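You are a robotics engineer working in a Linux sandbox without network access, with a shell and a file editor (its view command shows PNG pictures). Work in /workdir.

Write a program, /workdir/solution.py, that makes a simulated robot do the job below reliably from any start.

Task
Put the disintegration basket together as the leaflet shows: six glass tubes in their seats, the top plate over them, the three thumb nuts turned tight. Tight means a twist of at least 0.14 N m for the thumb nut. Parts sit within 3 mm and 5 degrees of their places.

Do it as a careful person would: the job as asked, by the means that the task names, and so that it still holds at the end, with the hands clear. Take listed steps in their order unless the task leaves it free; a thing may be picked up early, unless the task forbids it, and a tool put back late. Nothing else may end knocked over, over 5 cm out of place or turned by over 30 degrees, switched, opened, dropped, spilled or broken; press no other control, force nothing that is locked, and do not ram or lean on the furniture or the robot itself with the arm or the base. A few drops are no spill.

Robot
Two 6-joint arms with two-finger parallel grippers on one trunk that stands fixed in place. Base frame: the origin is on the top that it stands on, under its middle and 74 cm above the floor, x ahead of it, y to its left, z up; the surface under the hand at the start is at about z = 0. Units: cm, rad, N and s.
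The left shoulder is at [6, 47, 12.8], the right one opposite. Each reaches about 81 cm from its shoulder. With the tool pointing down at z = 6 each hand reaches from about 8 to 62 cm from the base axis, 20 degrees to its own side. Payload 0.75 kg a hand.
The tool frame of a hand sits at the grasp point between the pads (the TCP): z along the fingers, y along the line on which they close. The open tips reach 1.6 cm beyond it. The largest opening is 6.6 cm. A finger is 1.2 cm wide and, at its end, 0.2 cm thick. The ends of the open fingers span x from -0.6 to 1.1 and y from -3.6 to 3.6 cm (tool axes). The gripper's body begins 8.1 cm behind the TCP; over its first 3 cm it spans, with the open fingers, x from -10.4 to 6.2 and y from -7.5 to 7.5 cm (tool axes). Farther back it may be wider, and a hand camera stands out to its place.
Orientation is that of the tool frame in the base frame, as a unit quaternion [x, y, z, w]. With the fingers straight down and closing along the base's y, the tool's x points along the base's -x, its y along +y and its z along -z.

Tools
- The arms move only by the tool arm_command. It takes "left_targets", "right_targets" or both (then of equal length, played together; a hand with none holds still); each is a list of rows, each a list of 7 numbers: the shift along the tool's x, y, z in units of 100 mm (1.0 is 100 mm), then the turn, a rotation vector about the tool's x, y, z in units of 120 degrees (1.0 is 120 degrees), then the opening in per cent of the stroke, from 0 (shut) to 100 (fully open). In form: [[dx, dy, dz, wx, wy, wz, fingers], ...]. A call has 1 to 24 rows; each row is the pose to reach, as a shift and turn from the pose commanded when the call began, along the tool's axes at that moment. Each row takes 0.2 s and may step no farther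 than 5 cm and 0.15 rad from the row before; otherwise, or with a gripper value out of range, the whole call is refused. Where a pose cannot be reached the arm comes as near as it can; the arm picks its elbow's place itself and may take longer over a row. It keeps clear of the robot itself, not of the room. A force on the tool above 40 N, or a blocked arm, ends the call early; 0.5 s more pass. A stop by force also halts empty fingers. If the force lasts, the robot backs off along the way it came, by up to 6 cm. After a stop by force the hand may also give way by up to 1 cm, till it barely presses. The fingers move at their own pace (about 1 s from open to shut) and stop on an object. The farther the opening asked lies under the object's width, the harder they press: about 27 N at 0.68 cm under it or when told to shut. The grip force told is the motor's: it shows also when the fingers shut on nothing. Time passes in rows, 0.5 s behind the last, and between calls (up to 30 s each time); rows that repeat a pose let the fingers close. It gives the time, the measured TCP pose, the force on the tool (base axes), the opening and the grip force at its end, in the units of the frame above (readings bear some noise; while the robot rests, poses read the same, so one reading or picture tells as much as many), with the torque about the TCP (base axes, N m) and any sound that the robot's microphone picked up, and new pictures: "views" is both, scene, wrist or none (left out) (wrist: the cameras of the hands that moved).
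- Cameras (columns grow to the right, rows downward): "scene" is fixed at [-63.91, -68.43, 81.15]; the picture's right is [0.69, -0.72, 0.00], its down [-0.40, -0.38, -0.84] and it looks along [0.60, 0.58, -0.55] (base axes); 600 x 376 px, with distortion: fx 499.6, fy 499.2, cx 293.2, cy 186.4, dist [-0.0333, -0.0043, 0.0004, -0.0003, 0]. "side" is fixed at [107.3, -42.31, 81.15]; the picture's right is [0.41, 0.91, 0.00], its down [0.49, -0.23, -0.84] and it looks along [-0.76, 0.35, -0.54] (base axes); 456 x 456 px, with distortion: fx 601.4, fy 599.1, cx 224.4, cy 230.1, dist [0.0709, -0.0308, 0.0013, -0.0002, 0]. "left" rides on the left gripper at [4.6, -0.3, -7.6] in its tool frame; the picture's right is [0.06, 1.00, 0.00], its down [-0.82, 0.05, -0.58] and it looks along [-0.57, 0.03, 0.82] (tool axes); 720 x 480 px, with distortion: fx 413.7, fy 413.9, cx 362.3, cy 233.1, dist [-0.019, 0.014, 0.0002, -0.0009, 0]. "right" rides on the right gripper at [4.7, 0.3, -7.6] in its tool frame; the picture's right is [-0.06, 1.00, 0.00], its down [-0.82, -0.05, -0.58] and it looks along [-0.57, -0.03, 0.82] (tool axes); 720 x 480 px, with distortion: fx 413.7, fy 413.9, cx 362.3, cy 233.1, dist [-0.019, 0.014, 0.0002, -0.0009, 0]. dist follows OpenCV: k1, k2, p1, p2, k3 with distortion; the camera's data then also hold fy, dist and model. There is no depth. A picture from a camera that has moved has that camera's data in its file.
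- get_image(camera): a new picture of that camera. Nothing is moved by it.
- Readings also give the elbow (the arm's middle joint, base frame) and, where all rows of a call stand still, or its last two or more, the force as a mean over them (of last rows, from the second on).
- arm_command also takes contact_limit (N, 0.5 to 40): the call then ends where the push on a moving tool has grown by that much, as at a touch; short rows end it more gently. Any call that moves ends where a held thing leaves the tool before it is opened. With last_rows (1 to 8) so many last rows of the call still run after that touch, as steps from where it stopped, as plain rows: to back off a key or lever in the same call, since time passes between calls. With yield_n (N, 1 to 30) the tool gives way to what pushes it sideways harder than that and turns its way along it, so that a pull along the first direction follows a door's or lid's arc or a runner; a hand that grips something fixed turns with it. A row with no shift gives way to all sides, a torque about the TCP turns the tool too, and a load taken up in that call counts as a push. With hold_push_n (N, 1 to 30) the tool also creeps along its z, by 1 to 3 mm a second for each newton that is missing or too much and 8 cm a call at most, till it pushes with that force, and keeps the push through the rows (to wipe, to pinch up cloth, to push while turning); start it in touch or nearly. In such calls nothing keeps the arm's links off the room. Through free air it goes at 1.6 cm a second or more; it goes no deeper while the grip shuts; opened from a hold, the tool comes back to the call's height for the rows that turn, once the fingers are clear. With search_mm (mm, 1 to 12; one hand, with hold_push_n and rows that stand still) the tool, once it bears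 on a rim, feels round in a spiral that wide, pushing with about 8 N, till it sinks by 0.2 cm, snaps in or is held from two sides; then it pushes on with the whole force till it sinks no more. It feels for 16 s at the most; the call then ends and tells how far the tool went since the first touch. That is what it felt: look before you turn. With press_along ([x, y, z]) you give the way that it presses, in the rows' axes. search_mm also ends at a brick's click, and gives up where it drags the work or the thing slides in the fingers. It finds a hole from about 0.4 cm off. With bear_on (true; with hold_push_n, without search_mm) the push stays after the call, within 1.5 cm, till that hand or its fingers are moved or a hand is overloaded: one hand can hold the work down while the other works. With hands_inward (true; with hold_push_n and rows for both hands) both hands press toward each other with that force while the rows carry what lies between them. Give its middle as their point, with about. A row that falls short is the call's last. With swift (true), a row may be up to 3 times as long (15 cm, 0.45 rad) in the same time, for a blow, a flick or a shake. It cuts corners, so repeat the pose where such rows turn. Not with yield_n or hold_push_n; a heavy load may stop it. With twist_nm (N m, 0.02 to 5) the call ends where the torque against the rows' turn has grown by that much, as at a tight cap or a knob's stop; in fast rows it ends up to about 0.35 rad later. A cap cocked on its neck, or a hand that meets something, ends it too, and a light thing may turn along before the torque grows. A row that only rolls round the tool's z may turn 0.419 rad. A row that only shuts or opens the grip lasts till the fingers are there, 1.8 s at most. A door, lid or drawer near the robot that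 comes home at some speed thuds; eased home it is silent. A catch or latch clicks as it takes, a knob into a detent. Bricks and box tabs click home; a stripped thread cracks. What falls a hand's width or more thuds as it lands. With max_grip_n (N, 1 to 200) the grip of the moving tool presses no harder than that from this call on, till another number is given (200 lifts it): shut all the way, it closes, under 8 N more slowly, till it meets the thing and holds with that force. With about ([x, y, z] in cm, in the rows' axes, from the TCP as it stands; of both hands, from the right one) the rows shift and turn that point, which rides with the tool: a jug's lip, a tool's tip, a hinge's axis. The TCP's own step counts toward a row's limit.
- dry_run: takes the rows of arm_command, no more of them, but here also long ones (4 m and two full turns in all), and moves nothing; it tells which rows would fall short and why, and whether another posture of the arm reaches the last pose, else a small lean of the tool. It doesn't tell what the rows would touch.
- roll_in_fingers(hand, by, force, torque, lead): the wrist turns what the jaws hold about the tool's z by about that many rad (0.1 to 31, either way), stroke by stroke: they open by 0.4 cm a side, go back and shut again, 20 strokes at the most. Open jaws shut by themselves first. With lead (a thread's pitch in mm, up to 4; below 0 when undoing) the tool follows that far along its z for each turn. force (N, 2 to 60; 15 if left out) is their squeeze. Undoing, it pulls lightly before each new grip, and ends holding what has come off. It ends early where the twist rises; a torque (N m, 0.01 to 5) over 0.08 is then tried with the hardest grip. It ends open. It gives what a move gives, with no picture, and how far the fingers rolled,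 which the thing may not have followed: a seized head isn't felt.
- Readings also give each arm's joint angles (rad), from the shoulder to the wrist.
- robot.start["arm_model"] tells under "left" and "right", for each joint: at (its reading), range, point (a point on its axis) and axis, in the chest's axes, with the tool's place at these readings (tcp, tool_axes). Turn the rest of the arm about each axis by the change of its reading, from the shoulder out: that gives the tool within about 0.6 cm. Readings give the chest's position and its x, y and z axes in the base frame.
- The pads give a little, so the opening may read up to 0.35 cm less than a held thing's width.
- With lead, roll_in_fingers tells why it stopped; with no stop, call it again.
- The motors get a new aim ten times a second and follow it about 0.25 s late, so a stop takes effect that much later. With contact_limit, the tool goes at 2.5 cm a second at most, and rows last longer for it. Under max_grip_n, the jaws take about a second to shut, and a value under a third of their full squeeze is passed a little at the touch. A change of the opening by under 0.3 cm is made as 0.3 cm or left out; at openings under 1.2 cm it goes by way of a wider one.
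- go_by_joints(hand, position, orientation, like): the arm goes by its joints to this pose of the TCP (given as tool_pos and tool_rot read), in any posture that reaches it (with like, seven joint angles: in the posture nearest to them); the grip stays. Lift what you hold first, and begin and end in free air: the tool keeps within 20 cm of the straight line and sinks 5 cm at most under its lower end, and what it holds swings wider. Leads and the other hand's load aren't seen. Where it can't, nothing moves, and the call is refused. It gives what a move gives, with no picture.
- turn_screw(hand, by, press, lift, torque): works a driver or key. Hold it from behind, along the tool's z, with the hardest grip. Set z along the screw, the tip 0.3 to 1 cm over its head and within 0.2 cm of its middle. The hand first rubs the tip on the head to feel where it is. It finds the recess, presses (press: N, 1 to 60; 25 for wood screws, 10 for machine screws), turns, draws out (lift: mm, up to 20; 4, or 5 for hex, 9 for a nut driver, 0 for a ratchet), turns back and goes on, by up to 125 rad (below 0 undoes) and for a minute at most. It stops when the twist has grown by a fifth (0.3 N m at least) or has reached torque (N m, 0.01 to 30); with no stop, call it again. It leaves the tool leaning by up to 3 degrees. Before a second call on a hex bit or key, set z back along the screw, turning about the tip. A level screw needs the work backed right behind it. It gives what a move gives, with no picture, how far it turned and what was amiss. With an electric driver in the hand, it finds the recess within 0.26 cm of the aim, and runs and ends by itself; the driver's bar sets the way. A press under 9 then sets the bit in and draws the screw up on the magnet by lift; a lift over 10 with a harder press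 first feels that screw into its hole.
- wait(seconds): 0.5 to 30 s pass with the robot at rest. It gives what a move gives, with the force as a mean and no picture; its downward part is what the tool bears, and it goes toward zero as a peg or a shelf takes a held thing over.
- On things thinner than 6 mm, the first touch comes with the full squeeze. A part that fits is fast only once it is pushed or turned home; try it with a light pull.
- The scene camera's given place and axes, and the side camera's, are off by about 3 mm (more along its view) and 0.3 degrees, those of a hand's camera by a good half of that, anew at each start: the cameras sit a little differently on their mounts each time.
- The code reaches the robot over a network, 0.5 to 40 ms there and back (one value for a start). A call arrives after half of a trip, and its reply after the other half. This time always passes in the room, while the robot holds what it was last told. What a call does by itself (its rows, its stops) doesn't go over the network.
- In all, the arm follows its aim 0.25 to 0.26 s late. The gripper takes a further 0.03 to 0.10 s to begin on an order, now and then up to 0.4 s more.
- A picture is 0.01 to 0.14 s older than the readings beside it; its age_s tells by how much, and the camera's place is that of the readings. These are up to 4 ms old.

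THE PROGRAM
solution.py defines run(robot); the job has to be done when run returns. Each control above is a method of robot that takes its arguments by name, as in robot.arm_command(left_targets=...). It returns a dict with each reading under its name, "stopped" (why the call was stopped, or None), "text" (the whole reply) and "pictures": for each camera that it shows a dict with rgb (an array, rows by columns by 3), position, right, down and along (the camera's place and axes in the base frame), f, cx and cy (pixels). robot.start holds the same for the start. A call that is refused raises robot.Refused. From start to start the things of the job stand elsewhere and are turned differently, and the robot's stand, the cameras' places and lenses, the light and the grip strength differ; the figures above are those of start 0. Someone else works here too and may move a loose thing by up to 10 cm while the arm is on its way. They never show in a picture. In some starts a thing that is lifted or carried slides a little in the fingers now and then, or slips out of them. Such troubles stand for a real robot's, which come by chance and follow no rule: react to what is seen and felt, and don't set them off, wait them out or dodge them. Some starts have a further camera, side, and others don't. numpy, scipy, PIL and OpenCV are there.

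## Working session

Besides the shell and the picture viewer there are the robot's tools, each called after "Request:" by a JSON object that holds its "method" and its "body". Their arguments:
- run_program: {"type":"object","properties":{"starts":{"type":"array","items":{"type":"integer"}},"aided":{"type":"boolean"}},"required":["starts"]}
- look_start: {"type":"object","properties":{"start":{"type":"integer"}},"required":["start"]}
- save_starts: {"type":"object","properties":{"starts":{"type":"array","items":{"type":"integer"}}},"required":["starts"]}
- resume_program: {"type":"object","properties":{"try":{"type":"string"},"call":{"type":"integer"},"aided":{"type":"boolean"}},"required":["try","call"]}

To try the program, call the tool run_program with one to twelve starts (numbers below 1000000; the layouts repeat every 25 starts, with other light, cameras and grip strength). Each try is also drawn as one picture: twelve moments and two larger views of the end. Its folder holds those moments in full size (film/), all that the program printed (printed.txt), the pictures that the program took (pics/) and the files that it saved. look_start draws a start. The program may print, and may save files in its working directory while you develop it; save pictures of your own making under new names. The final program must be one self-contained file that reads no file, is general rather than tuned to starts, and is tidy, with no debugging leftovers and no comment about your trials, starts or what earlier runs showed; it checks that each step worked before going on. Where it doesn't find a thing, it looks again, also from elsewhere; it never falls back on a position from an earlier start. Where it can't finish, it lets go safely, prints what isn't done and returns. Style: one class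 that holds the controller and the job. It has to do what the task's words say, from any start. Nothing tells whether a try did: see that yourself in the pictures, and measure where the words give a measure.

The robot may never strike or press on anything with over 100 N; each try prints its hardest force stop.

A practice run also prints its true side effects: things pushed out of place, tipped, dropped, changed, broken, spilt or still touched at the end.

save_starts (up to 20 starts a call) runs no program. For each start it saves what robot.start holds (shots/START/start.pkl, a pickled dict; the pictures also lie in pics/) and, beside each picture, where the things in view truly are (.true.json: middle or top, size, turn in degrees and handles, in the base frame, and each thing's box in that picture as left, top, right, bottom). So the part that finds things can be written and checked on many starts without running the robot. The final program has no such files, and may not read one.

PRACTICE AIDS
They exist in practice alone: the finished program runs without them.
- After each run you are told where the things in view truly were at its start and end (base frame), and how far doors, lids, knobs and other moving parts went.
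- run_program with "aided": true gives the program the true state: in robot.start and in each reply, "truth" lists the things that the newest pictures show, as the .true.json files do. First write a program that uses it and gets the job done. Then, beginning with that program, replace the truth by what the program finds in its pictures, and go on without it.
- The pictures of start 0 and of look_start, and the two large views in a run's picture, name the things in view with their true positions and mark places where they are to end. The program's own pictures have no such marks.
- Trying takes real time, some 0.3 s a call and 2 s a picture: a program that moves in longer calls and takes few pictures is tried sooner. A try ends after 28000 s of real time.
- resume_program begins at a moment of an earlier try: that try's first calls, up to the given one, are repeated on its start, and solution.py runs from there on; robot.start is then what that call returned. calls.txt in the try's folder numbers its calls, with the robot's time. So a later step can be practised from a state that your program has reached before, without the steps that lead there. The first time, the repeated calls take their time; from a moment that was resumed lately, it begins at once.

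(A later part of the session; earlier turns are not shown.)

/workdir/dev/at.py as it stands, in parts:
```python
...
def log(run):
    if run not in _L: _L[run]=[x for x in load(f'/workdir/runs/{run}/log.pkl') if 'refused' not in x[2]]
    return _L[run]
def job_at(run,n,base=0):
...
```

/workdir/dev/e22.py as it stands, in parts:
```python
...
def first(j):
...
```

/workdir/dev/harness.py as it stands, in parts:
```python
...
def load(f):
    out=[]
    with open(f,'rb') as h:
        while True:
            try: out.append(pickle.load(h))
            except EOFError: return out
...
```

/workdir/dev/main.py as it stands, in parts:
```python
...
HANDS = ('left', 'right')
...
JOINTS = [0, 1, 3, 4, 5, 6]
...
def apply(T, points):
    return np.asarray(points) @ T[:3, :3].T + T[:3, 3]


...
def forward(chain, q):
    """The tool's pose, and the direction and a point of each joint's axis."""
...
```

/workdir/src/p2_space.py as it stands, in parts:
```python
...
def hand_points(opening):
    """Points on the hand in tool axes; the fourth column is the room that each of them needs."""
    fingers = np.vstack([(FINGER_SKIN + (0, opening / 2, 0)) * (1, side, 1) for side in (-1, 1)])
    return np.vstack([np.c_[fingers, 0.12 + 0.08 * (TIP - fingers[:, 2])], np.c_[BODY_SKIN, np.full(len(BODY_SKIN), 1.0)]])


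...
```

```bash
cd /workdir; cp -r src bak/src_ctx12a; cat dev/tt.sh; dev/tt.sh 042_start23 215 480 200 | grep -v "see basket" | head -90
```

```text
#!/bin/bash
# tt.sh RUN FROM TO : trace between call numbers, without the easy strokes
awk -v a=$2 -v b=$3 '{n=substr($1,2)+0; if(n>=a&&n<=b)print}' /workdir/runs/$1/trace.txt | grep -vE "stroke False ask 0.210 twist (-|0.0).* open 1.[89]" | cut -c1-${4:-170}
[215 289s]   press lag [-0.    0.05  0.04] F [ 1.1 -3.9  4.8]
[216 291s]   press lag [ 0.06 -0.03  0.05] F [ 0.4 -3.   5.4]
[217 292s]   press lag [-0.06 -0.06  0.07] F [ 1.3 -2.7  5. ]
[219 293s]   held tube [ 0.61 -0.01  7.61] [-0.  0. -1.] 0.96 err [0.43 0.17 0.02] t0
[227 304s]   SUNK 0.72/0.78 calls 8 off [0.02 0.14] F [-2.2  9.9  1. ]
[228 304s]   held tube [0.54 0.   7.61] [ 0.01  0.   -1.  ] 0.92 err [ 0.39  0.08 -0.02] t2
[230 306s]   grip left 3.04 -> 3.04 [17.8   2.21  7.98]
[232 309s] STEP 6 [1, 3, 4, 5] False set() set() cpu 24
[232 309s]  stand_tube tube
[237 321s]   see tube [-8.61 22.16  1.57] d [-0.54 -0.3  -0.01  0.07] 0.92/63 err [ 0.3  -0.27  0.17] t90
[237 321s]  take tube z [ 0.   -0.62 -0.78] o 3.9 c -2.7
[239 324s]   see tube [-8.94 22.26  1.53] d [-0.2  -0.32  0.13  0.14] 0.82/114 err [-0.04 -0.17  0.25] t90
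[257 337s]   grip left 0.00 -> 0.0 [-8.54 30.7   6.29]
[257 337s] TROUBLE the fingers missed the tube ['next_tube:1935', 'stand_tube:1915', 'turn_upright:1769', 'take:1696']
[257 337s]  recover
[259 343s] survey
[308 409s]   found 8 [('b', 17.8, -0.6, 4.5, 1.0), ('p', 20.4, -19.5, 3.1, 1.0), ('t', 5.3, 21.2, 1.4, 0.01), ('t', -8.4, 26.0, 1.1, 0.21), ('n', 15.6, -31.6, 1.4, 0.4699999988079071), ('n', 2.0, -29.
[308 409s] STEP 7 [1, 3, 4, 5] False set() set() cpu 37
[308 409s]  stand_tube tube
[312 420s]   see tube [-8.91 21.67  0.2 ] d [ 0.04 -0.25 -0.6  -0.12] 0.68/62 err [ 0.23 -0.85 -0.25] t90
[312 420s]  take tube z [-0.03 -0.44 -0.9 ] o 3.9 c -3.1
[314 424s]   see tube [-9.28 22.44 -0.  ] d [ 0.54 -0.35  0.79 -0.1 ] 0.54/114 err [-0.17 -0.09 -0.41] t90
[316 425s]   see tube [-9.1  22.45  0.05] d [0.9  0.18 0.01 0.05] 0.53/113 err [-0.06 -0.09 -0.36] t90
[322 431s]   grip left 0.00 -> 2.34 [-8.85 28.88  2.39]
[324 433s]   held tube [-5.43  0.02  3.77] [ 0.89  0.   -0.45] 0.82 err [ 0.07 -0.16  0.22] t89
[324 433s]  set_down
[324 433s] TROUBLE there is no free spot on the table ['next_tube:1935', 'stand_tube:1915', 'turn_upright:1770', 'set_down:1751']
[324 433s]  recover
[325 440s]  set_down
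[328 451s]   grip left 3.14 -> 3.14 [-9.05 28.68  2.42]
[331 457s] survey
[380 524s]   found 8 [('b', 17.8, -0.6, 4.5, 1.0), ('p', 20.4, -19.5, 3.1, 1.0), ('t', 5.2, 21.2, 1.4, -0.0), ('t', -8.7, 25.9, 1.0, 0.18), ('n', 15.6, -31.5, 1.4, 0.4699999988079071), ('n', 2.1, -29.
[380 524s] STEP 8 [1, 3, 4, 5] False set() set() cpu 61
[380 524s]  stand_tube tube
[384 537s]   see tube [-9.42 21.53  0.11] d [ 0.03 -0.33 -0.59 -0.21] 0.69/62 err [ 0.13 -0.87 -0.38] t90
[384 537s]  take tube z [-0.06 -0.58 -0.81] o 3.9 c -2.5
[386 540s]   see tube [-9.91 22.05 -0.04] d [-0.44 -0.42  0.57 -0.04] 0.59/113 err [-0.29 -0.37 -0.51] t90
[394 545s]   see tube [-9.89 22.29 -0.18] d [-0.04  0.02  0.24 -0.13] 0.58/113 err [-0.27 -0.14 -0.59] t90
[412 559s]   grip left 0.00 -> 0.0 [-8.59 30.72  5.98]
[412 559s] TROUBLE the fingers missed the tube ['next_tube:1935', 'stand_tube:1915', 'turn_upright:1769', 'take:1696']
[412 559s]  recover
[414 564s] survey
[463 632s]   found 8 [('b', 17.8, -0.6, 4.6, 1.0), ('p', 20.5, -19.5, 3.1, 1.0), ('t', 5.2, 21.2, 1.4, 0.0), ('t', -8.9, 26.0, 0.5, -0.0), ('n', 15.6, -31.5, 1.4, 0.46000000834465027), ('n', 2.1, -29.
[463 632s] STEP 9 [1, 3, 4, 5] False set() set() cpu 74
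[463 632s]  stand_tube tube
[467 644s]   see tube [-9.29 22.    0.41] d [-0.15 -0.26 -0.08 -0.16] 0.71/62 err [ 0.05 -0.33 -0.83] t90
[467 644s]  take tube z [ 0.    0.02 -1.  ] o 3.9 c -1.0
[469 653s]   see tube [-9.11 21.38  0.57] d [-0.99  0.13 -0.68 -0.06] 0.76/46 err [ 0.25 -0.95 -0.9 ] t90
[469 653s] TROUBLE there is no room for the hand ['next_tube:1935', 'stand_tube:1915', 'turn_upright:1769', 'take:1692', 'reach_for:1681']
[469 653s]  recover
[470 658s] survey
```

```bash
cd /workdir; cat src/p7*.py; cat src/p4z*.py
```

```text
    # ------------------------------------------------------------------------------ handling

    def ranked(self, hand, options, least=0.0, skip=None):
        """The options (tool pose, way back from it, opening, cost) for which the hand has reach and room, the best first."""
        solids, found = self.obstacles(hand, skip), []
        for option in options:
            postures = [self.solve(hand, shifted(option.pose, share * option.back)) for share in (0, 0.5, 1)]
            if any(q is None for q in postures):
                continue
            room = self.room(hand, postures, hand_points(option.opening), solids)
            if room >= least:
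                cost = option.cost + self.effort(hand, postures[0]) - 5 * min(room, 0.5)
                cost += self.random.normal(0, 0.15 * min(self.setbacks, 4))
                found.append(Record(**{**vars(option), 'hand': hand, 'q': postures[0], 'hover': postures[2], 'cost': cost}))
        return sorted(found, key=lambda option: option.cost)

    def best(self, options, suits=bool):
        """The first of the ranked options that suits and that the hand can get to."""
        for option in options[:6]:
            if suits(option) and self.route(option.hand, option.hover) is not None:
                return option
        raise Trouble('there is no room for the hand')

    def allowances(self):
        """The least spare room to ask of a grip, in the order of trial; after setbacks it may fall a little short."""
        return (0, -0.25, -0.55)[:1 + self.setbacks]

    def grips_from_above(self, hand, top, depth, openings, across=PAD_X):
        """The ranked grips on a standing thing: upright ones where there is room, or else slanting ones."""
        for least, pitches in itertools.product(self.allowances(), ((0,), (0.25, -0.25), (0.5, -0.5))):
            options = [grip for pitch in pitches for grip in upright_grips(top, depth, ALL_ROUND, openings, across, pitch)]
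            if grips := self.ranked(hand, options, least):
                break
        return grips

    def reach_for(self, part, grip):
        """Bring the open fingers round a part, guided by the camera; gives the last picture on the way."""
        hand, planned, relative = grip.hand, grip.pose, inv(part.pose) @ grip.pose
        self.travel(hand, grip.hover, grip.opening)
        for _ in range(3):
            view, before = self.look(hand), grip.pose
            self.relocate(part, view)
            grip.pose = part.pose @ relative
            if norm((grip.pose - planned)[:2, 3]) > 0.3 and not self.ranked(hand, [grip], -0.15):
                raise Trouble('there is no room for the hand')
            self.settle(hand, shifted(grip.pose, 0.8 * grip.back), 0.12, height=0.3)
            if norm(difference(grip.pose, before)[3:]) < 0.6:
                break
        self.move(hand, shifted(grip.pose, 0.2 * grip.back), 0.7)
        self.settle(hand, grip.pose, 0.08, (0, 0, TIP), 0.1)
        return view

    def take(self, part, grip):
        """Grip a part and lift it clear."""
        hand, arm = grip.hand, self.arms[grip.hand]
        view = self.reach_for(part, grip)
        slack = np.maximum(SLACK[part.kind], (0, 0, 0, 0, 0, 0.3))
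        part.pose = fit_model([view, self.look(hand)], part.pose, model_of(part), (6, 4, 3, 2, 2), slack).pose
        if abs(self.grip(hand, 0) - getattr(grip, 'width', GRIPPED[part.kind])) > 0.3:
            raise Trouble(f'the fingers missed the {part.kind}')
        arm.load, part.width, part.held = part, arm.opening, inv(self.tool(hand)) @ part.pose
        part.up = getattr(grip, 'up', Z)
        self.move(hand, shifted(self.tool(hand), 3 * Z), 0.5)
        self.see_load(self.look(hand))

    def let_go(self, hand, wider=0.8, back=4.0):
        """Open the fingers a little and draw them straight back."""
        arm = self.arms[hand]
        if arm.load:
            arm.load.pose, arm.load = self.tool(hand) @ arm.load.held, None
        self.grip(hand, arm.opening + wider)
        self.move(hand, self.tool(hand) @ pose(None, -back * Z), 0.8)

    def free_spots(self, hand, margin):
        """Bare spots of the table within easy reach, the nearest to the hand first."""
        spots = grid_points(TABLE_AREA, 2.5).reshape(-1, 3).astype(float)
        spots = spots[(spots[:, 0] > -2) & (spots[:, 0] < 34) & (np.abs(spots[:, 1]) < 42)]
        radii = norm((spots - self.shoulder(hand))[:, :2], axis=1)
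        solids = self.things() + [cylinder(self.basket.pose, DISC_R + 4, 0, 9)]
        free = np.min([distances(spots + z * Z, solids) for z in (0.4, 3)], axis=0)
        worth = np.minimum(free, margin + 3) - 0.08 * norm((spots - self.tool(hand)[:3, 3])[:, :2], axis=1)
        worth -= 0.3 * np.maximum(27 - radii, 0)
        return [spots[k] for k in np.argsort(-worth) if free[k] > margin and 20 < radii[k] < 46]

    def set_down(self, hand):
        """Put the part in the hand down on a free spot, with the side up that it was gripped for."""
        load = self.arms[hand].load

        def tool_pose(spot, yaw):
            R = self.tool(hand)[:3, :3]
            R = align(R @ load.held[:3, :3] @ load.up, Z) @ R
            R = turn((yaw - heading(R[:, 1])) * Z) @ R
            points = apply(pose(R) @ load.held, PART_SKIN[load.kind])
            return pose(R, spot - (*points.mean(0)[:2], points[:, 2].min()))

        def choice(spot, yaw, cost):
            """A part that is left lying is best taken again if it lies across the arm."""
            T = tool_pose(spot, yaw)
            cost += 3 * abs((T @ load.held)[:3, 2] @ polar(self.outward(hand, spot)))
            return Record(pose=T, back=3 * Z, opening=load.width + 1, cost=cost, spot=spot, yaw=yaw)

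        def handy(option):
            """Whether the part will stand there, or else can be given its next quarter turn."""
            part = Record(kind=load.kind, pose=option.pose @ load.held)
            return standing or self.ranked(hand, righting_grips(part, True), 0.03)

        standing = (abs(load.up[2]) if load.kind == 'tube' else load.up[2]) > 0.9
        spots = self.free_spots(hand, 3.0 if load.kind == 'nut' or load.kind == 'tube' and standing else DISC_R + 1.5)
        for suits, first in itertools.product((handy, bool), range(0, min(len(spots), 72), 12)):
            options = [choice(spot, yaw, 0.03 * k) for k, spot in enumerate(spots[first:first + 12]) for yaw in ALL_ROUND]
            with suppress(Trouble):
                option = self.best(self.ranked(hand, options, -0.1), suits)
                break
        else:
            raise Trouble('there is no free spot on the table')
        self.travel(hand, option.hover)
        with suppress(Trouble):
            self.see_load(self.look(hand))
        goal = tool_pose(option.spot, option.yaw)
        self.settle(hand, shifted(goal, 0.8 * Z), 0.3, height=0.2)
        self.move(hand, shifted(goal, -0.15 * Z), 0.2, learn=False)
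        self.let_go(hand, 1.0)
        load.pose = self.stood_up(load.pose)

    def turn_upright(self, hand, part):
        """Give a part a quarter turn toward upright; where there is no room for that, lay it down in a better place."""
        for righting, least in [(True, 0)] + [(False, least) for least in self.allowances()]:
            with suppress(Trouble):
                grip = self.best(self.ranked(hand, righting_grips(part, righting), least))
                break
        else:
            raise Trouble(f'there is no room to grip a {part.kind}')
        self.take(part, grip)
        self.set_down(hand)

    def mate(self, hand, places, clear, entry, rest):
        """Lower the part in the hand into its place on the basket; gives the place that was chosen.

        Over a place, the part moves freely at the height clear, meets the basket at entry, and comes to rest at rest.
        """
        load, basket = self.arms[hand].load, self.basket

        def goal(place, height, off=0.0):
            return shifted(basket.pose @ place.offset, height * Z + off) @ inv(load.held)

        def measure():
            view = self.look(hand)
            self.see_load(view)
            self.relocate(basket, view)

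        def seen_in_place():
            measure()
            miss = difference(self.tool(hand) @ load.held, goal(place, rest) @ load.held)
            return norm(miss[:2]) < 0.12 and norm(miss[3:5]) + max(miss[5], -0.1) < 0.8 * (entry - rest)

        def rise_to(height):
            self.move(hand, shifted(self.tool(hand), (goal(place, height) - self.tool(hand))[2, 3] * Z))

        def comes_down():
            """Whether the part gets from over the basket to just over its place without meeting anything."""
            for height in np.arange(clear - 2.6, entry + 1.5, -2.0):
                self.move(hand, goal(place, height), learn=False)
                if (self.tool(hand) - goal(place, height))[2, 3] > 0.6:
                    return False
            return True

        options = [Record(**vars(place), pose=goal(place, 0), back=(clear + 1.5) * Z, opening=load.width + 0.7) for place in places]
        place = self.best(self.ranked(hand, options, -0.2))
        self.travel(hand, place.hover)
        for _ in range(3):
            measure()
            self.settle(hand, goal(place, clear), 0.12, load.held[:3, 3], 0.2)
            if comes_down():
                break
            rise_to(clear + 1)
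        else:
            raise Trouble(f'something is in the way of the {load.kind}')
        for attempt in range(5):
            self.settle(hand, goal(place, entry + 0.5), 0.2, load.held[:3, 3])
            measure()
            off = polar(2.4 * attempt, 0.1 * (attempt > 1))
            sunk = self.sink(hand, goal(place, entry, off), load.held[:3, 3], entry - rest)
            if sunk > max(0.25, entry - rest - 0.35) and (load.kind == 'plate' or seen_in_place()):
                self.let_go(hand, 0.7, 5.5)
                return place
            rise_to(entry + 0.5)
        rise_to(clear + 1)
        raise Trouble(f'the {load.kind} does not go into its place')

    def basket_grip(self, goals):
        """A grip with which the basket can be moved to one of these poses, the first that there is room for, and that pose.

        It is held by the plate's stem if that is on, or else by a post.
        """
        basket = self.basket
        if basket.capped:
            grips = upright_grips(shifted(basket.pose, (SHOULDER + STEM_TOP) * Z), 2.2, ALL_ROUND, [2.8], 0.1)
        else:
            grips = [grip for a in POST_ANGLES for depth in ([0.75] if basket.filled else [3.5]) for grip in upright_grips(
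                basket.pose @ flat_pose(*polar(a, POST_RING, POST_TOP), a), depth, np.pi / 2 + np.radians([0, 25, 155, 180, 205, 335]), [2.4])]
        grips = sorted((grip for hand in HANDS for grip in self.ranked(hand, grips)), key=lambda grip: grip.cost)
        for goal, grip in itertools.product(goals, grips):
            path = self.line(grip.hand, goal @ inv(basket.pose) @ grip.pose, start=grip.q)
            if (path and abs(path[-1][5]) < 2.8 and self.room(grip.hand, path, hand_points(2.8), self.obstacles(grip.hand, basket)) > 0.3
                    and self.route(grip.hand, grip.hover) is not None):
                return grip, goal
        raise Trouble('there is no room to move the basket')

    def shift_basket(self, goals):
        """Move the basket to one of these poses on the table; only the bare frame is lifted for that."""
        basket = self.basket
        for hand in HANDS:
            self.park(hand)
        grip, goal = self.basket_grip(goals)
        hand, motion, lift = grip.hand, goal @ inv(basket.pose), 0.5 * Z * (not basket.filled)
        self.reach_for(basket, grip)
        if self.grip(hand, 0) < 0.2:
            raise Trouble('the fingers missed the basket')
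        held = inv(self.tool(hand)) @ basket.pose
        end = motion @ self.tool(hand)
        try:
            self.move(hand, shifted(self.tool(hand), lift), 0.3)
            self.move(hand, shifted(end, lift), 0.7)
            self.move(hand, end, 0.2, learn=False)
        finally:
            T = self.tool(hand) @ held
            basket.pose = flat_pose(*T[:2, 3], basket.pose[2, 3], heading(T[:3, 0]))
        self.let_go(hand, 1.2, 5.0)
        self.park(hand)
        self.find_basket()


# -------------------------------------------------------------------------------------- grips
# A grip holds the tool's pose, the way back from it to where the hand waits, the opening, and a cost.

ALL_ROUND = np.radians(np.arange(0, 360, 15))
SWING, NUT_OPENING = 0.8, 2.8
GRIPPED = {'tube': 2 * TUBE_R - 0.14, 'nut': 2 * NUT_R - 0.14, 'plate': 2 * STEM_R - 0.13}


def upright_grips(top, depth, yaws, openings, across=PAD_X, pitch=0.0):
    """Grips along the axis of a round thing, or pitched against it, with the fingertips at this depth under its top."""
    tools = [top @ pose(downward(yaw, pitch), (0.5 - depth) * Z) @ pose(None, (-across, 0, 0.5 - TIP)) for yaw in yaws]
    return [Record(pose=tool, back=-(depth + 2.2) * tool[:3, 2], opening=opening, cost=0.3 * (openings[0] - opening))
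            for tool in tools for opening in openings]


def over_nut(basket, stud, roll=SWING):
    """The tool's pose with the fingers round the nut on this stud, turned by roll from the middle of a stroke."""
    nut = stud_pose(basket, stud)[:3, 3]
    return pose(downward(heading(nut - basket.pose[:3, 3]) + roll), nut + (0.5 + TIP) * Z) @ pose(None, -0.15 * X)


def slanting_grips(part, axis, up, centres, insets, openings, width, rolls=(0, 0.3, -0.3)):
    """Grips across a level axis of the part, with which it can be put down so that its direction up points upward."""
    T, floor = part.pose, (PART_SKIN[part.kind] @ up).min()
    way, hand = T[:3, :3] @ axis, hand_points(openings[0])
    level = unit(np.cross(Z, way))
    grips = []
    for tilt, roll, side, centre, inset in itertools.product(np.radians(np.arange(-58, 63, 7)), rolls, (1, -1), centres, insets):
        y = side * turn(roll * way) @ level
        z = side * np.cos(tilt) * np.cross(y, way) - np.sin(tilt) * way
        tool = pose(np.c_[np.cross(y, z), y, z], apply(T, centre * Z)) @ pose(None, (-PAD_X, 0, inset - TIP))
        spare = (apply(inv(T) @ tool, hand[:, :3]) @ up - floor - hand[:, 3]).min()
        cost = 2 * abs(roll) + (insets[0] - inset) - 3 * min(spare, 0.5) + 6 * max(0.64 + z @ T[:3, :3] @ up, 0)
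        grips += [Record(pose=tool, back=-4.0 * z, opening=opening, up=up, width=width, cost=cost + 0.3 * (openings[0] - opening))
                  for opening in openings if spare > 0]
    return grips


def righting_grips(part, righting):
    """Grips on a lying tube or on a nut that is not upright: for a quarter turn if righting, or else to carry it as it lies.

    A nut is turned a little less, which leaves the hand more room, and tips over the rest by itself.
    """
    up, short, width = part.pose[2, :3], 0.18 * (part.kind == 'nut'), GRIPPED[part.kind]
    if part.kind == 'tube':
        ways = [(way * Z, TUBE_L / 2 + way * np.array([0.3, 1.5, 2.7]), (0.8, 0.45), (3.9, 3.2), width) for way in (1, -1)]
    elif part.pose[2, 2] > -0.9:
        by_faces = (unit(np.cross(up, Z)), [NUT_H / 2], (0.45, 0.2), (2.8, 2.2, 1.9), NUT_H - 0.14, [0])
        ways = [(Z, (0.8, 0.95), (0.45, 0.3), (3.4, 2.8), width)] + [by_faces] * (not righting)
    else:
        ways = [(polar(a), [0.35], [0.45], (3.4, 2.8), width) for a in ALL_ROUND]
    return [grip for axis, *sizes in ways for grip in slanting_grips(part, axis, unit(axis + short * up) if righting else up, *sizes)]
```

```bash
cd /workdir/dev; cat at.py | head -40; python3 - <<'E'
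from at import *
L=load('/workdir/runs/042_start23/log.pkl')
print(type(L[0]), len(L))
for k in list(range(237,258))+list(range(386,400)):
    e=L[k]
    r=[x for x in (e if isinstance(e,(list,tuple)) else e.values()) if isinstance(x,dict) and 'text' in x]
    if r: r=r[0]; print(k,r.get('left_tool_pos'),r.get('left_joint angles'),r['text'].split('\n')[0][:260])
E
```

```text
import pickle,glob,re,numpy as np
from harness import *
import main
from main import *
np.set_printoptions(precision=2,suppress=True,linewidth=200)
_L={}
def log(run):
    if run not in _L: _L[run]=[x for x in load(f'/workdir/runs/{run}/log.pkl') if 'refused' not in x[2]]
    return _L[run]
def job_at(run,n,base=0):
    cks=sorted(int(re.findall(r'ck_(\d+)',f)[0]) for f in glob.glob(f'/workdir/runs/{run}/ck_*.pkl'))
    c=max(k for k in cks if k<=n)
    j,_=restore(BasketJob,None,f'/workdir/runs/{run}/ck_{c}.pkl')
    L=log(run)
    for k in range(n-base,0,-1):
        if 'left_tool_pos' in L[k][2]: j.note(L[k][2]); break
    V=[v for v in load(f'/workdir/runs/{run}/views.pkl') if v.n<=n]
    if V and V[-1].n>=c:
        j.basket.__dict__.update(V[-1].basket.__dict__)
    for a in j.arms.values(): a.fingers=a.opening
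    return j
def worst(j,hand,q,skin,solids):
    arm=j.arms[hand]; T,_,J=forward(arm.chain,q+arm.offsets)
    P=np.vstack([apply(T,skin[:,:3]),np.linspace(J[2],J[4],8)]); need=np.r_[skin[:,3],np.full(8,5.)]
    D=np.array([distances(P,[s])-need for s in solids]); k,i=np.unravel_index(D.argmin(),D.shape)
    return D.min(),k,len(solids),(skin[i,:3] if i<len(skin) else 'forearm'),P[i]
<class 'tuple'> 875
237 None None taken
238 [-8.43, 30.6, 6.76] [2.861, -0.424, 0.0, 2.723, -0.869, 0.88, 1.934] clock: 323.7
239 None None taken
240 [-8.46, 30.58, 6.77] [2.861, -0.424, 0.0, 2.723, -0.873, 0.878, 1.941] clock: 324.5
241 [-8.46, 30.58, 6.77] [2.861, -0.424, 0.0, 2.723, -0.873, 0.878, 1.943] clock: 325.3
242 [-8.46, 30.58, 6.76] [2.861, -0.424, 0.0, 2.723, -0.873, 0.878, 1.944] clock: 326.0
243 [-8.45, 30.58, 6.76] [2.861, -0.424, 0.0, 2.723, -0.873, 0.878, 1.944] clock: 326.8
244 [-8.45, 30.58, 6.75] [2.861, -0.424, 0.0, 2.723, -0.874, 0.878, 1.944] clock: 327.5
245 [-8.45, 30.58, 6.75] [2.861, -0.424, 0.0, 2.723, -0.874, 0.878, 1.944] clock: 328.2
246 [-8.45, 30.58, 6.75] [2.861, -0.424, 0.0, 2.724, -0.874, 0.878, 1.944] clock: 329.0
247 [-8.45, 30.58, 6.75] [2.861, -0.424, 0.0, 2.724, -0.874, 0.878, 1.944] clock: 329.8
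248 [-8.45, 30.58, 6.74] [2.862, -0.424, 0.0, 2.724, -0.874, 0.876, 1.944] clock: 330.5
249 [-8.45, 30.58, 6.74] [2.862, -0.424, 0.0, 2.724, -0.874, 0.876, 1.944] clock: 331.2
250 [-8.45, 30.58, 6.74] [2.862, -0.424, 0.0, 2.724, -0.874, 0.876, 1.944] clock: 332.0
251 [-8.45, 30.58, 6.74] [2.862, -0.424, 0.0, 2.724, -0.874, 0.876, 1.944] clock: 332.8
252 [-8.45, 30.58, 6.74] [2.862, -0.424, 0.0, 2.724, -0.874, 0.876, 1.944] clock: 333.5
253 [-8.45, 30.58, 6.74] [2.862, -0.424, 0.0, 2.724, -0.874, 0.876, 1.944] clock: 334.3
254 [-8.45, 30.58, 6.74] [2.862, -0.424, 0.0, 2.724, -0.874, 0.876, 1.944] clock: 335.0
255 None None taken
256 [-8.45, 30.58, 6.74] [2.862, -0.424, 0.0, 2.724, -0.874, 0.876, 1.944] clock: 335.9
257 [-8.45, 30.61, 6.68] [2.862, -0.422, 0.0, 2.724, -0.871, 0.876, 1.946] clock: 337.4
386 None None taken
387 [-8.45, 30.67, 6.37] [2.808, -0.464, 0.0, 2.751, -0.853, 0.792, 1.791] clock: 540.7
388 [-8.44, 30.67, 6.36] [2.808, -0.464, 0.0, 2.751, -0.853, 0.791, 1.792] clock: 541.5
389 [-8.44, 30.67, 6.35] [2.808, -0.464, 0.0, 2.751, -0.853, 0.791, 1.794] clock: 542.2
390 [-8.43, 30.67, 6.35] [2.808, -0.464, 0.0, 2.751, -0.853, 0.791, 1.796] clock: 543.0
391 [-8.43, 30.67, 6.34] [2.808, -0.464, 0.0, 2.751, -0.853, 0.791, 1.796] clock: 543.7
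392 [-8.42, 30.67, 6.34] [2.808, -0.464, 0.0, 2.751, -0.853, 0.791, 1.796] clock: 544.5
393 [-8.44, 30.66, 6.33] [2.808, -0.464, 0.0, 2.752, -0.853, 0.791, 1.796] clock: 545.2
394 None None taken
395 [-8.44, 30.66, 6.33] [2.808, -0.464, 0.0, 2.752, -0.853, 0.791, 1.798] clock: 546.1
396 [-8.44, 30.66, 6.33] [2.808, -0.464, 0.0, 2.752, -0.853, 0.791, 1.798] clock: 546.8
397 [-8.44, 30.66, 6.33] [2.808, -0.464, 0.0, 2.752, -0.853, 0.791, 1.798] clock: 547.6
398 [-8.44, 30.66, 6.33] [2.808, -0.464, 0.0, 2.752, -0.853, 0.791, 1.798] clock: 548.3
399 [-8.44, 30.66, 6.32] [2.808, -0.464, 0.0, 2.752, -0.853, 0.791, 1.798] clock: 549.1
```

```bash
cd /workdir/dev; python3 - <<'E'
from at import *
L=load('/workdir/runs/042_start23/log.pkl')
for k in (238,240,250,387):
    print(k,[l[:330] for l in L[k][2]['text'].split('\n') if not l.startswith(('left_','right_','chest'))], L[k][2]['left_contact_force'],L[k][2]['left_elbow'])
    print(np.round(L[k][1]['left_targets'][-1],3))
E
grep -l "out of reach" ../runs/04[0-4]*/calls.txt | head; python3 - <<'E'
import sys; sys.path.insert(0,'/workdir/dev')
from at import *
import collections
for d in sorted(glob.glob('/workdir/runs/04[012]_start*')):
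    L=load(d+'/log.pkl'); c=collections.Counter(); first={}
    for k,e in enumerate(L):
        t=e[2].get('text','') if isinstance(e[2],dict) else ''
        for l in t.split('\n'):
            if 'reach' in l or 'itself' in l or 'short' in l:
                key=re.sub(r'[-\d.]+','#',l)[:150]; c[key]+=1; first.setdefault(key,k)
    print(d[-12:],[(k,v,first[k]) for k,v in c.items()])
    del L
E
```

```text
238 ['clock: 323.7', "left hand out of reach, approached as far as the arm can: row 3 (row 3: the arm would meet the robot's body; short by 1.0 cm and 0.035 rad)", "left joints allow a turn about the tool's z of: [0.873, -0.873]"] [-0.8, 0.4, 8.0] [12.69, 48.9, 42.6]
[-0.16 -0.07  0.52  0.01 -0.11 -0.   59.09]
240 ['clock: 324.5', "left hand out of reach, approached as far as the arm can: row 1 (row 1: the arm would meet the robot's body; short by 1.4 cm and 0.035 rad)", "left joints allow a turn about the tool's z of: [0.873, -0.873]"] [-2.8, 0.0, 7.7] [12.69, 48.9, 42.6]
[ 0.06 -0.01  0.22  0.01 -0.02  0.01 59.09]
250 ['clock: 332.0', "left hand out of reach, approached as far as the arm can: row 1 (row 1: the arm would meet the robot's body; short by 3.4 cm and 0.052 rad)", "left joints allow a turn about the tool's z of: [0.873, -0.873]"] [-1.8, -1.1, 5.7] [12.69, 48.9, 42.6]
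[ 0.16  0.17  0.64 -0.01 -0.    0.01 59.09]
387 ['clock: 540.7', "left hand out of reach, approached as far as the arm can: row 1 (row 1: the arm would meet the robot's body; short by 0.9 cm and 0.035 rad)", "left joints allow a turn about the tool's z of: [0.698, 0.0]"] [-1.5, 1.4, 7.3] [13.7, 49.61, 42.31]
[ 0.08 -0.04  0.12  0.01 -0.01  0.01 59.09]
s/040_start0 []
/040_start10 []
/040_start13 []
/040_start14 []
s/040_start5 []
s/040_start8 []
s/041_start1 []
/041_start10 []
/041_start14 []
/041_start15 []
/041_start17 []
/041_start22 []
s/041_start4 []
s/041_start6 []
/042_start11 []
/042_start12 []
s/042_start2 []
/042_start20 []
/042_start23 [("left hand out of reach, approached as far as the arm can: row # (row #: the arm would meet the robot's body; short by # cm and # rad)", 41, 238)]
/042_start24 []
/042_start31 []
/042_start40 []
s/042_start7 []
s/042_start9 []
```

```bash
cd /workdir/dev; sed -n 1,92p ../src/p2_space.py; cat > d49.py <<'E'
from at import *
j=job_at('042_start23',238); S=hand_points(3.9)
def rel(ch,q):
    T,ax,J=forward(ch,q); P=apply(T,S[:,:3]); sh=ch.points[1]
    d=norm(P-sh,axis=1); k=d.argmin(); r=norm((P-sh)[:,:2],axis=1)
    u=J[2]-J[1]; t=np.clip((P-J[1])@u/(u@u),0,1); du=norm(P-J[1]-t[:,None]*u,axis=1)
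    return d[k],S[k,:3],P[k]-sh,du.min(),norm(J[4]-sh), r[P[:,2]<16].min() if (P[:,2]<16).any() else 99
ch=j.arms['left'].chain
for q in ([2.861,-0.424,2.723,-0.873,0.878,1.944],[2.808,-0.464,2.751,-0.853,0.791,1.796]): print(rel(ch,np.array(q)))
R=[]
for d in sorted(glob.glob('/workdir/runs/04[012]_start*')):
    L=load(d+'/log.pkl')
    for k,e in enumerate(L):
        for h in HANDS:
            if h+'_joint angles' in e[2] and h+'_targets' in e[1] and 'out of reach' not in e[2]['text']:
                q=np.array(e[2][h+'_joint angles'])[JOINTS]
                if q[2]>2.3: R.append((rel(j.arms[h].chain,q),d[-10:],k,q))
    del L
for key in (0,3,4,5):
    print(key)
    seen=set()
    for r in sorted(R,key=lambda r:r[0][key]):
        if (r[1],r[2]//30) not in seen:
            seen.add((r[1],r[2]//30)); print('  ',np.round(r[0][key],1),r[0][1],r[0][2],r[1:])
        if len(seen)>4: break
E
python3 d49.py
```

```text
# ------------------------------------------------------------------------------------- space
# A solid is a row: the inverse of its pose (12 numbers), its half sizes, and 1 if it is round about z.

def block(T, low, high, round_=False):
    low, high = np.asarray(low, float), np.asarray(high, float)
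    return np.r_[inv(T @ pose(None, (low + high) / 2))[:3].ravel(), (high - low) / 2, round_]


def cylinder(T, radius, low, high):
    return block(T, (-radius, -radius, low), (radius, radius, high), True)


def rod(a, b, radius):
    return cylinder(axis_pose(a, np.subtract(b, a)), radius, -radius / 2, norm(np.subtract(b, a)) + radius / 2)


def distances(points, solids):
    """The signed distance from each point to the nearest solid."""
    nearest = np.full(len(points), 99.0)
    low, high = points.min(0), points.max(0)
    for solid in solids:
        M, half = solid[:12].reshape(3, 4), solid[12:15]
        centre = -M[:, 3] @ M[:, :3]
        if (np.maximum(low - centre, centre - high) - np.abs(M[:, :3].T) @ half).max() > 6:
            continue
        p = np.abs(points @ M[:, :3].T + M[:, 3])
        gaps = np.c_[np.hypot(p[:, 0], p[:, 1]) - half[0], p[:, 2] - half[2]] if solid[15] else p - half
        outside = np.maximum(gaps, 0)
        nearest = np.minimum(nearest, np.sqrt((outside * outside).sum(1)) + np.minimum(gaps.max(1), 0))
    return nearest


def box_surface(low, high, spacing):
    grid = np.array(list(itertools.product(*(np.linspace(a, b, int((b - a) / spacing) + 2) for a, b in zip(low, high)))))
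    return grid[(np.isclose(grid, low) | np.isclose(grid, high)).any(1)]


def cylinder_surface(radius, low, high, spacing=1.2):
    return np.array([polar(a, radius, z) for z in np.linspace(low, high, int((high - low) / spacing) + 2)
                     for a in np.linspace(0, 2 * np.pi, max(6, int(6.3 * radius / spacing)), endpoint=False)])


# The hand in tool axes. A finger is a row of sections (z, least and most x, inner and outer y).
FINGER_SECTIONS = np.array([(TIP, -0.15, 0.85, 0.0, 0.25), (-2.0, -1.5, 1.65, 0.3, 1.7), (-4.0, -2.8, 2.6, 0.45, 2.7),
                            (-5.5, -2.9, 2.8, 0.6, 2.8), (-7.5, -2.1, 2.1, 0.6, 2.8)])
HAND_BLOCKS = (((-3.2, -7.5, -11), (2.6, 7.5, -7.4)), ((2.6, -1.2, -10), (6.2, 1.2, -7.2)),
               ((-12, -2.6, -14), (-3.2, 2.6, -8.6)), ((-4, -4, -23), (4, 4, -11)))


def finger_points(sections):
    """Points round one finger, its pad at y = 0."""
    return np.array([(x, y, z) for z, x0, x1, y0, y1 in sections for x in (x0, (x0 + x1) / 2, x1) for y in (y0, y1)])


FINE_SECTIONS = np.array([np.interp([-TIP, -1.1, -0.6, 0.0, 0.7, 1.4, 2.1, 3.0, 4.0, 5.5, 7.4], -FINGER_SECTIONS[:, 0], column)
                          for column in FINGER_SECTIONS.T]).T
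FINGER_HULL, FINGER_SKIN = finger_points(FINGER_SECTIONS), finger_points(FINE_SECTIONS)
BODY_SKIN = np.vstack([box_surface(low, high, 2.4) for low, high in HAND_BLOCKS])


def hand_points(opening):
    """Points on the hand in tool axes; the fourth column is the room that each of them needs."""
    fingers = np.vstack([(FINGER_SKIN + (0, opening / 2, 0)) * (1, side, 1) for side in (-1, 1)])
    return np.vstack([np.c_[fingers, 0.12 + 0.08 * (TIP - fingers[:, 2])], np.c_[BODY_SKIN, np.full(len(BODY_SKIN), 1.0)]])


def arm_solids(chain, q, opening):
    T, _, points = forward(chain, q)
    fingers = [block(T, (x0, -y1 - opening / 2, b[0]), (x1, y1 + opening / 2, a[0]))
               for a, b in zip(FINE_SECTIONS, FINE_SECTIONS[1:]) for _, x0, x1, _, y1 in [(a + b) / 2]]
    return (fingers + [block(T, low, high) for low, high in HAND_BLOCKS]
            + [rod(points[1], points[2], 6.0), rod(points[2], points[4], 4.0)])


TABLE = block(pose(), (-200, -200, -20), (200, 200, 0))
MAST = [cylinder(pose(), 5.5, 0, 12.5), rod((0, 0, 11), (-16, 0, 55), 3.0)]
LEAFLET_WIDTH, LEAFLET_LENGTH, LEAFLET_LEAN = 42.0, 30.5, np.radians(30)


def leaflet_face(foot):
    """The pose of the leaflet's face (z up along it) from that of the middle of its lower edge."""
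    return foot @ pose(turn(LEAFLET_LEAN * Y))


def leaflet_solids(foot, width=LEAFLET_WIDTH):
    return [block(leaflet_face(foot), (-0.3, -width / 2, 0), (12, width / 2, LEAFLET_LENGTH))]


def seat_pose(basket, seat):
    return basket.pose @ pose(None, polar(SEAT_ANGLES[seat], SEAT_RING, SEAT_FLOOR))

(np.float64(10.361047681618487), array([  2.6,   7.5, -11. ]), array([-7.34, -7.25,  1.  ]), np.float64(10.361047681618492), np.float64(18.335514380275374), np.float64(10.312883007502638))
(np.float64(10.468119808228325), array([  2.6,   7.5, -11. ]), array([-6.48, -8.17,  0.89]), np.float64(10.468119808228323), np.float64(17.525868157919792), np.float64(10.429885941432676))
0
   8.9 [ 6.2  1.2 -7.2] [-3.81 -7.71  2.13] ('42_start20', 393, array([ 1.87, -0.64,  2.64, -0.06,  1.12,  0.56]))
   9.2 [ 6.2 -1.2 -7.2] [ 6.08 -6.    3.29] ('042_start2', 211, array([ 0.92, -0.61,  2.6 , -0.01,  1.19, -0.37]))
   9.2 [ 6.2 -1.2 -7.2] [ 6.11 -6.05  3.25] ('042_start2', 208, array([ 0.92, -0.6 ,  2.6 , -0.01,  1.19, -0.37]))
   9.4 [-1.27 -7.5  -7.4 ] [ 7.77 -4.62  2.71] ('40_start14', 546, array([ 0.5 , -0.52,  2.57, -0.02,  1.11, -1.66]))
   9.5 [-1.27  7.5  -7.4 ] [-0.39 -8.8   3.42] ('42_start12', 254, array([ 1.79, -0.46,  2.55, -0.29,  1.24,  2.1 ]))
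3
   8.9 [ 6.2  1.2 -7.2] [-3.81 -7.71  2.13] ('42_start20', 393, array([ 1.87, -0.64,  2.64, -0.06,  1.12,  0.56]))
   9.0 [-2.8   4.65 -4.  ] [8.96 3.53 2.32] ('040_start8', 622, array([ 0.52, -0.66,  2.54,  0.02,  1.28, -2.45]))
   9.2 [ 6.2 -1.2 -7.2] [ 6.08 -6.    3.29] ('042_start2', 211, array([ 0.92, -0.61,  2.6 , -0.01,  1.19, -0.37]))
   9.2 [ 6.2 -1.2 -7.2] [ 6.11 -6.05  3.25] ('042_start2', 208, array([ 0.92, -0.6 ,  2.6 , -0.01,  1.19, -0.37]))
   9.3 [-1.27  7.5  -7.4 ] [-0.39 -8.8   3.42] ('42_start12', 254, array([ 1.79, -0.46,  2.55, -0.29,  1.24,  2.1 ]))
4
   16.9 [  4.   4. -21.] [-10.72  -2.79   3.32] ('42_start23', 532, array([ 2.73, -0.2 ,  2.77, -1.3 ,  0.66,  2.27]))
   17.5 [  4.   4. -21.] [ 5.81 -9.57  4.2 ] ('042_start2', 293, array([ 0.91, -0.21,  2.75, -1.24,  0.64,  2.1 ]))
   17.5 [  2.6   7.5 -11. ] [-6.49 -8.24  0.89] ('42_start23', 412, array([ 2.81, -0.46,  2.75, -0.86,  0.79,  1.8 ]))
   17.6 [  4.   4. -21.] [ 6.34 -9.99  3.19] ('041_start1', 293, array([ 0.85, -0.15,  2.75, -1.25,  0.64,  2.23]))
   18.3 [  2.6   7.5 -11. ] [-7.34 -7.2   0.93] ('42_start23', 257, array([ 2.86, -0.42,  2.72, -0.87,  0.88,  1.95]))
5
   8.6 [ 6.2  1.2 -7.2] [-3.81 -7.71  2.13] ('42_start20', 393, array([ 1.87, -0.64,  2.64, -0.06,  1.12,  0.56]))
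   9.0 [-1.27 -7.5  -7.4 ] [ 7.77 -4.62  2.71] ('40_start14', 546, array([ 0.5 , -0.52,  2.57, -0.02,  1.11, -1.66]))
   9.1 [ 2.6  7.5 -7.4] [ 8.99 -1.24  2.67] ('042_start7', 373, array([ 0.6 , -0.59,  2.62,  0.02,  1.15,  0.65]))
   9.1 [-1.27 -7.5  -7.4 ] [ 7.82 -4.65  2.75] ('40_start14', 539, array([ 0.5 , -0.53,  2.57, -0.02,  1.1 , -1.66]))
   9.3 [ 6.2  0.  -7.2] [ 2.37 -8.94  2.28] ('41_start22', 295, array([ 1.32, -0.58,  2.61,  0.03,  1.11, -0.08]))
```

```bash
cd /workdir/dev; cat > d50.py <<'E'
from at import *
j=job_at('042_start23',238); S=hand_points(3.0)
def pts(h,q):
    ch=j.arms[h].chain; T,ax,J=forward(ch,q); P=apply(T,S[:,:3])-ch.points[1]*(1,1,0)
    if h=='right': P=P*(1,-1,1)
    return P[(norm(P[:,:2],axis=1)<14)&(P[:,2]<17)]
A=[];B=[]
for d in sorted(glob.glob('/workdir/runs/0[34]*_start*')):
    try: L=load(d+'/log.pkl')
    except Exception: continue
    for k,e in enumerate(L):
        for h in HANDS:
            if isinstance(e[2],dict) and h+'_joint angles' in e[2] and h+'_targets' in e[1]:
                q=np.array(e[2][h+'_joint angles'])[JOINTS]
                if q[2]>2.2: (B if "robot's body" in e[2]['text'] else A).append(pts(h,q))
                if "robot's body" in e[2]['text'] and 'start23' not in d: print(d,k,h,q)
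    del L
A=np.vstack(A);B=np.vstack(B)
for name,P in (('ok',A),('refused',B)):
    print(name); az=np.degrees(np.arctan2(P[:,1],P[:,0])); r=norm(P[:,:2],axis=1)
    print('   z  ',*['%5d'%a for a in range(-180,60,15)])
    for z in range(0,17):
        print('%4d  '%z,*['%5.1f'%r[m].min() if (m:=(P[:,2]>=z)&(P[:,2]<z+1)&(az>=a)&(az<a+15)).any() else '    .' for a in range(-180,60,15)])
E
python3 d50.py
```

```text
/workdir/runs/035_start10 749 right [ 1.18 -0.38  2.52 -0.25  1.27 -0.72]
/workdir/runs/035_start10 757 right [ 1.36  0.01  2.54 -0.42  1.23  2.72]
/workdir/runs/035_start10 758 right [ 1.36  0.01  2.54 -0.43  1.23  2.72]
/workdir/runs/035_start10 759 right [ 1.36  0.01  2.54 -0.43  1.23  2.72]
/workdir/runs/035_start10 760 right [ 1.35  0.01  2.54 -0.43  1.25  2.72]
ok
   z    -180  -165  -150  -135  -120  -105   -90   -75   -60   -45   -30   -15     0    15    30    45
   0       .     .     .     .  13.6  13.5  12.7  12.2  12.3  13.2  12.7     .     .     .     .     .
   1       .     .     .     .  13.6  13.5  12.6  12.3  12.4  12.7  12.6     .     .     .     .     .
   2       .     .     .     .  13.6  13.6  12.7  12.5  12.5  12.5  12.4     .     .     .     .     .
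   3       .     .     .     .  13.5  12.9  12.7  12.2  12.3  12.4  12.3  12.8     .     .     .     .
   4       .     .     .     .  13.5  13.0  12.6  12.3  12.1  13.0  12.6  12.2     .     .     .     .
   5       .     .     .  14.0  13.4  13.1  12.6  12.5  11.8  12.8  12.4  11.9     .     .     .     .
   6       .     .     .  13.8  13.2  12.3  11.8  11.8  11.5  12.1  12.1  11.5     .     .     .     .
   7       .     .     .  13.9  12.7  12.4  11.8  11.8  11.6  12.1  12.2  11.6     .     .     .     .
   8       .     .     .  13.4  12.6  12.3  11.9  11.9  11.2  11.8  11.0  11.7     .     .     .     .
   9       .     .     .  12.6  12.1   9.5   8.9   9.8  10.8   9.0   9.0  11.5  12.2     .     .     .
  10       .  13.9  13.0  10.9  10.3   9.5   8.9   9.6   9.7   9.0   9.0  11.6  12.5     .     .     .
  11       .     .  12.6  11.1  10.7   9.5   8.9   9.7   9.9   9.0   9.0  10.5  12.6     .     .     .
  12       .  12.3  12.1  10.7  10.7   9.3   8.7   9.7  10.2   8.9   8.9  10.4  12.1     .     .     .
  13       .  11.9  10.3  10.5  10.2   9.3   8.7   9.5   9.7   8.9   8.9  10.1  12.4     .     .     .
  14       .  11.3  11.1   9.4   8.6   9.4   8.9   9.5   8.6   9.0   9.0   9.2  12.5     .     .     .
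  15    13.1  11.2  11.2   9.6   8.7   9.2   8.6   8.6   8.6   8.9   8.9   9.0  10.6     .     .     .
  16    10.9  10.8   9.4   9.1   8.6   8.8   8.6   8.6   8.6   8.5   9.1   8.9  10.6     .     .     .
refused
   z    -180  -165  -150  -135  -120  -105   -90   -75   -60   -45   -30   -15     0    15    30    45
   0       .     .     .     .     .     .     .     .     .     .     .     .     .     .     .     .
   1       .     .     .     .     .     .     .     .  12.5  12.5     .     .     .     .     .     .
   2       .     .     .     .     .     .     .     .  12.3  12.3     .     .     .     .     .     .
   3       .     .     .     .     .     .     .  12.7  12.0  12.2     .     .     .     .     .     .
   4       .     .     .     .     .     .     .  13.2  11.9     .     .     .     .     .     .     .
   5       .     .     .     .     .     .     .  12.2  11.6     .     .     .     .     .     .     .
   6       .     .     .     .     .     .  13.2  12.0  11.3     .     .     .     .     .     .     .
   7       .     .     .     .     .     .  13.1  12.6  11.2     .     .     .     .     .     .     .
   8       .     .     .     .     .     .  11.9  13.5  11.0     .     .     .     .     .     .     .
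   9       .     .     .     .     .     .  10.7  12.1  11.4     .     .     .     .     .     .     .
  10       .  13.8     .  11.9     .     .  11.8   9.6  12.2     .     .     .     .     .     .     .
  11       .     .     .  13.4  13.5     .  11.7  12.8  11.8     .     .     .     .     .     .     .
  12       .  13.7  12.0  11.1     .     .  10.6  12.0  11.3     .     .     .     .     .     .     .
  13       .     .  10.3  10.4     .     .  11.6  12.9  13.1     .     .     .     .     .     .     .
  14       .  12.0  11.4  11.4     .     .  12.3  13.5  11.4     .     .     .     .     .     .     .
  15       .     .  12.3  11.4     .     .  10.8   9.4  12.8  12.1     .     .     .     .     .     .
  16       .  10.8  13.4  12.5     .     .  12.8     .  13.8  12.0     .     .     .     .     .     .
```

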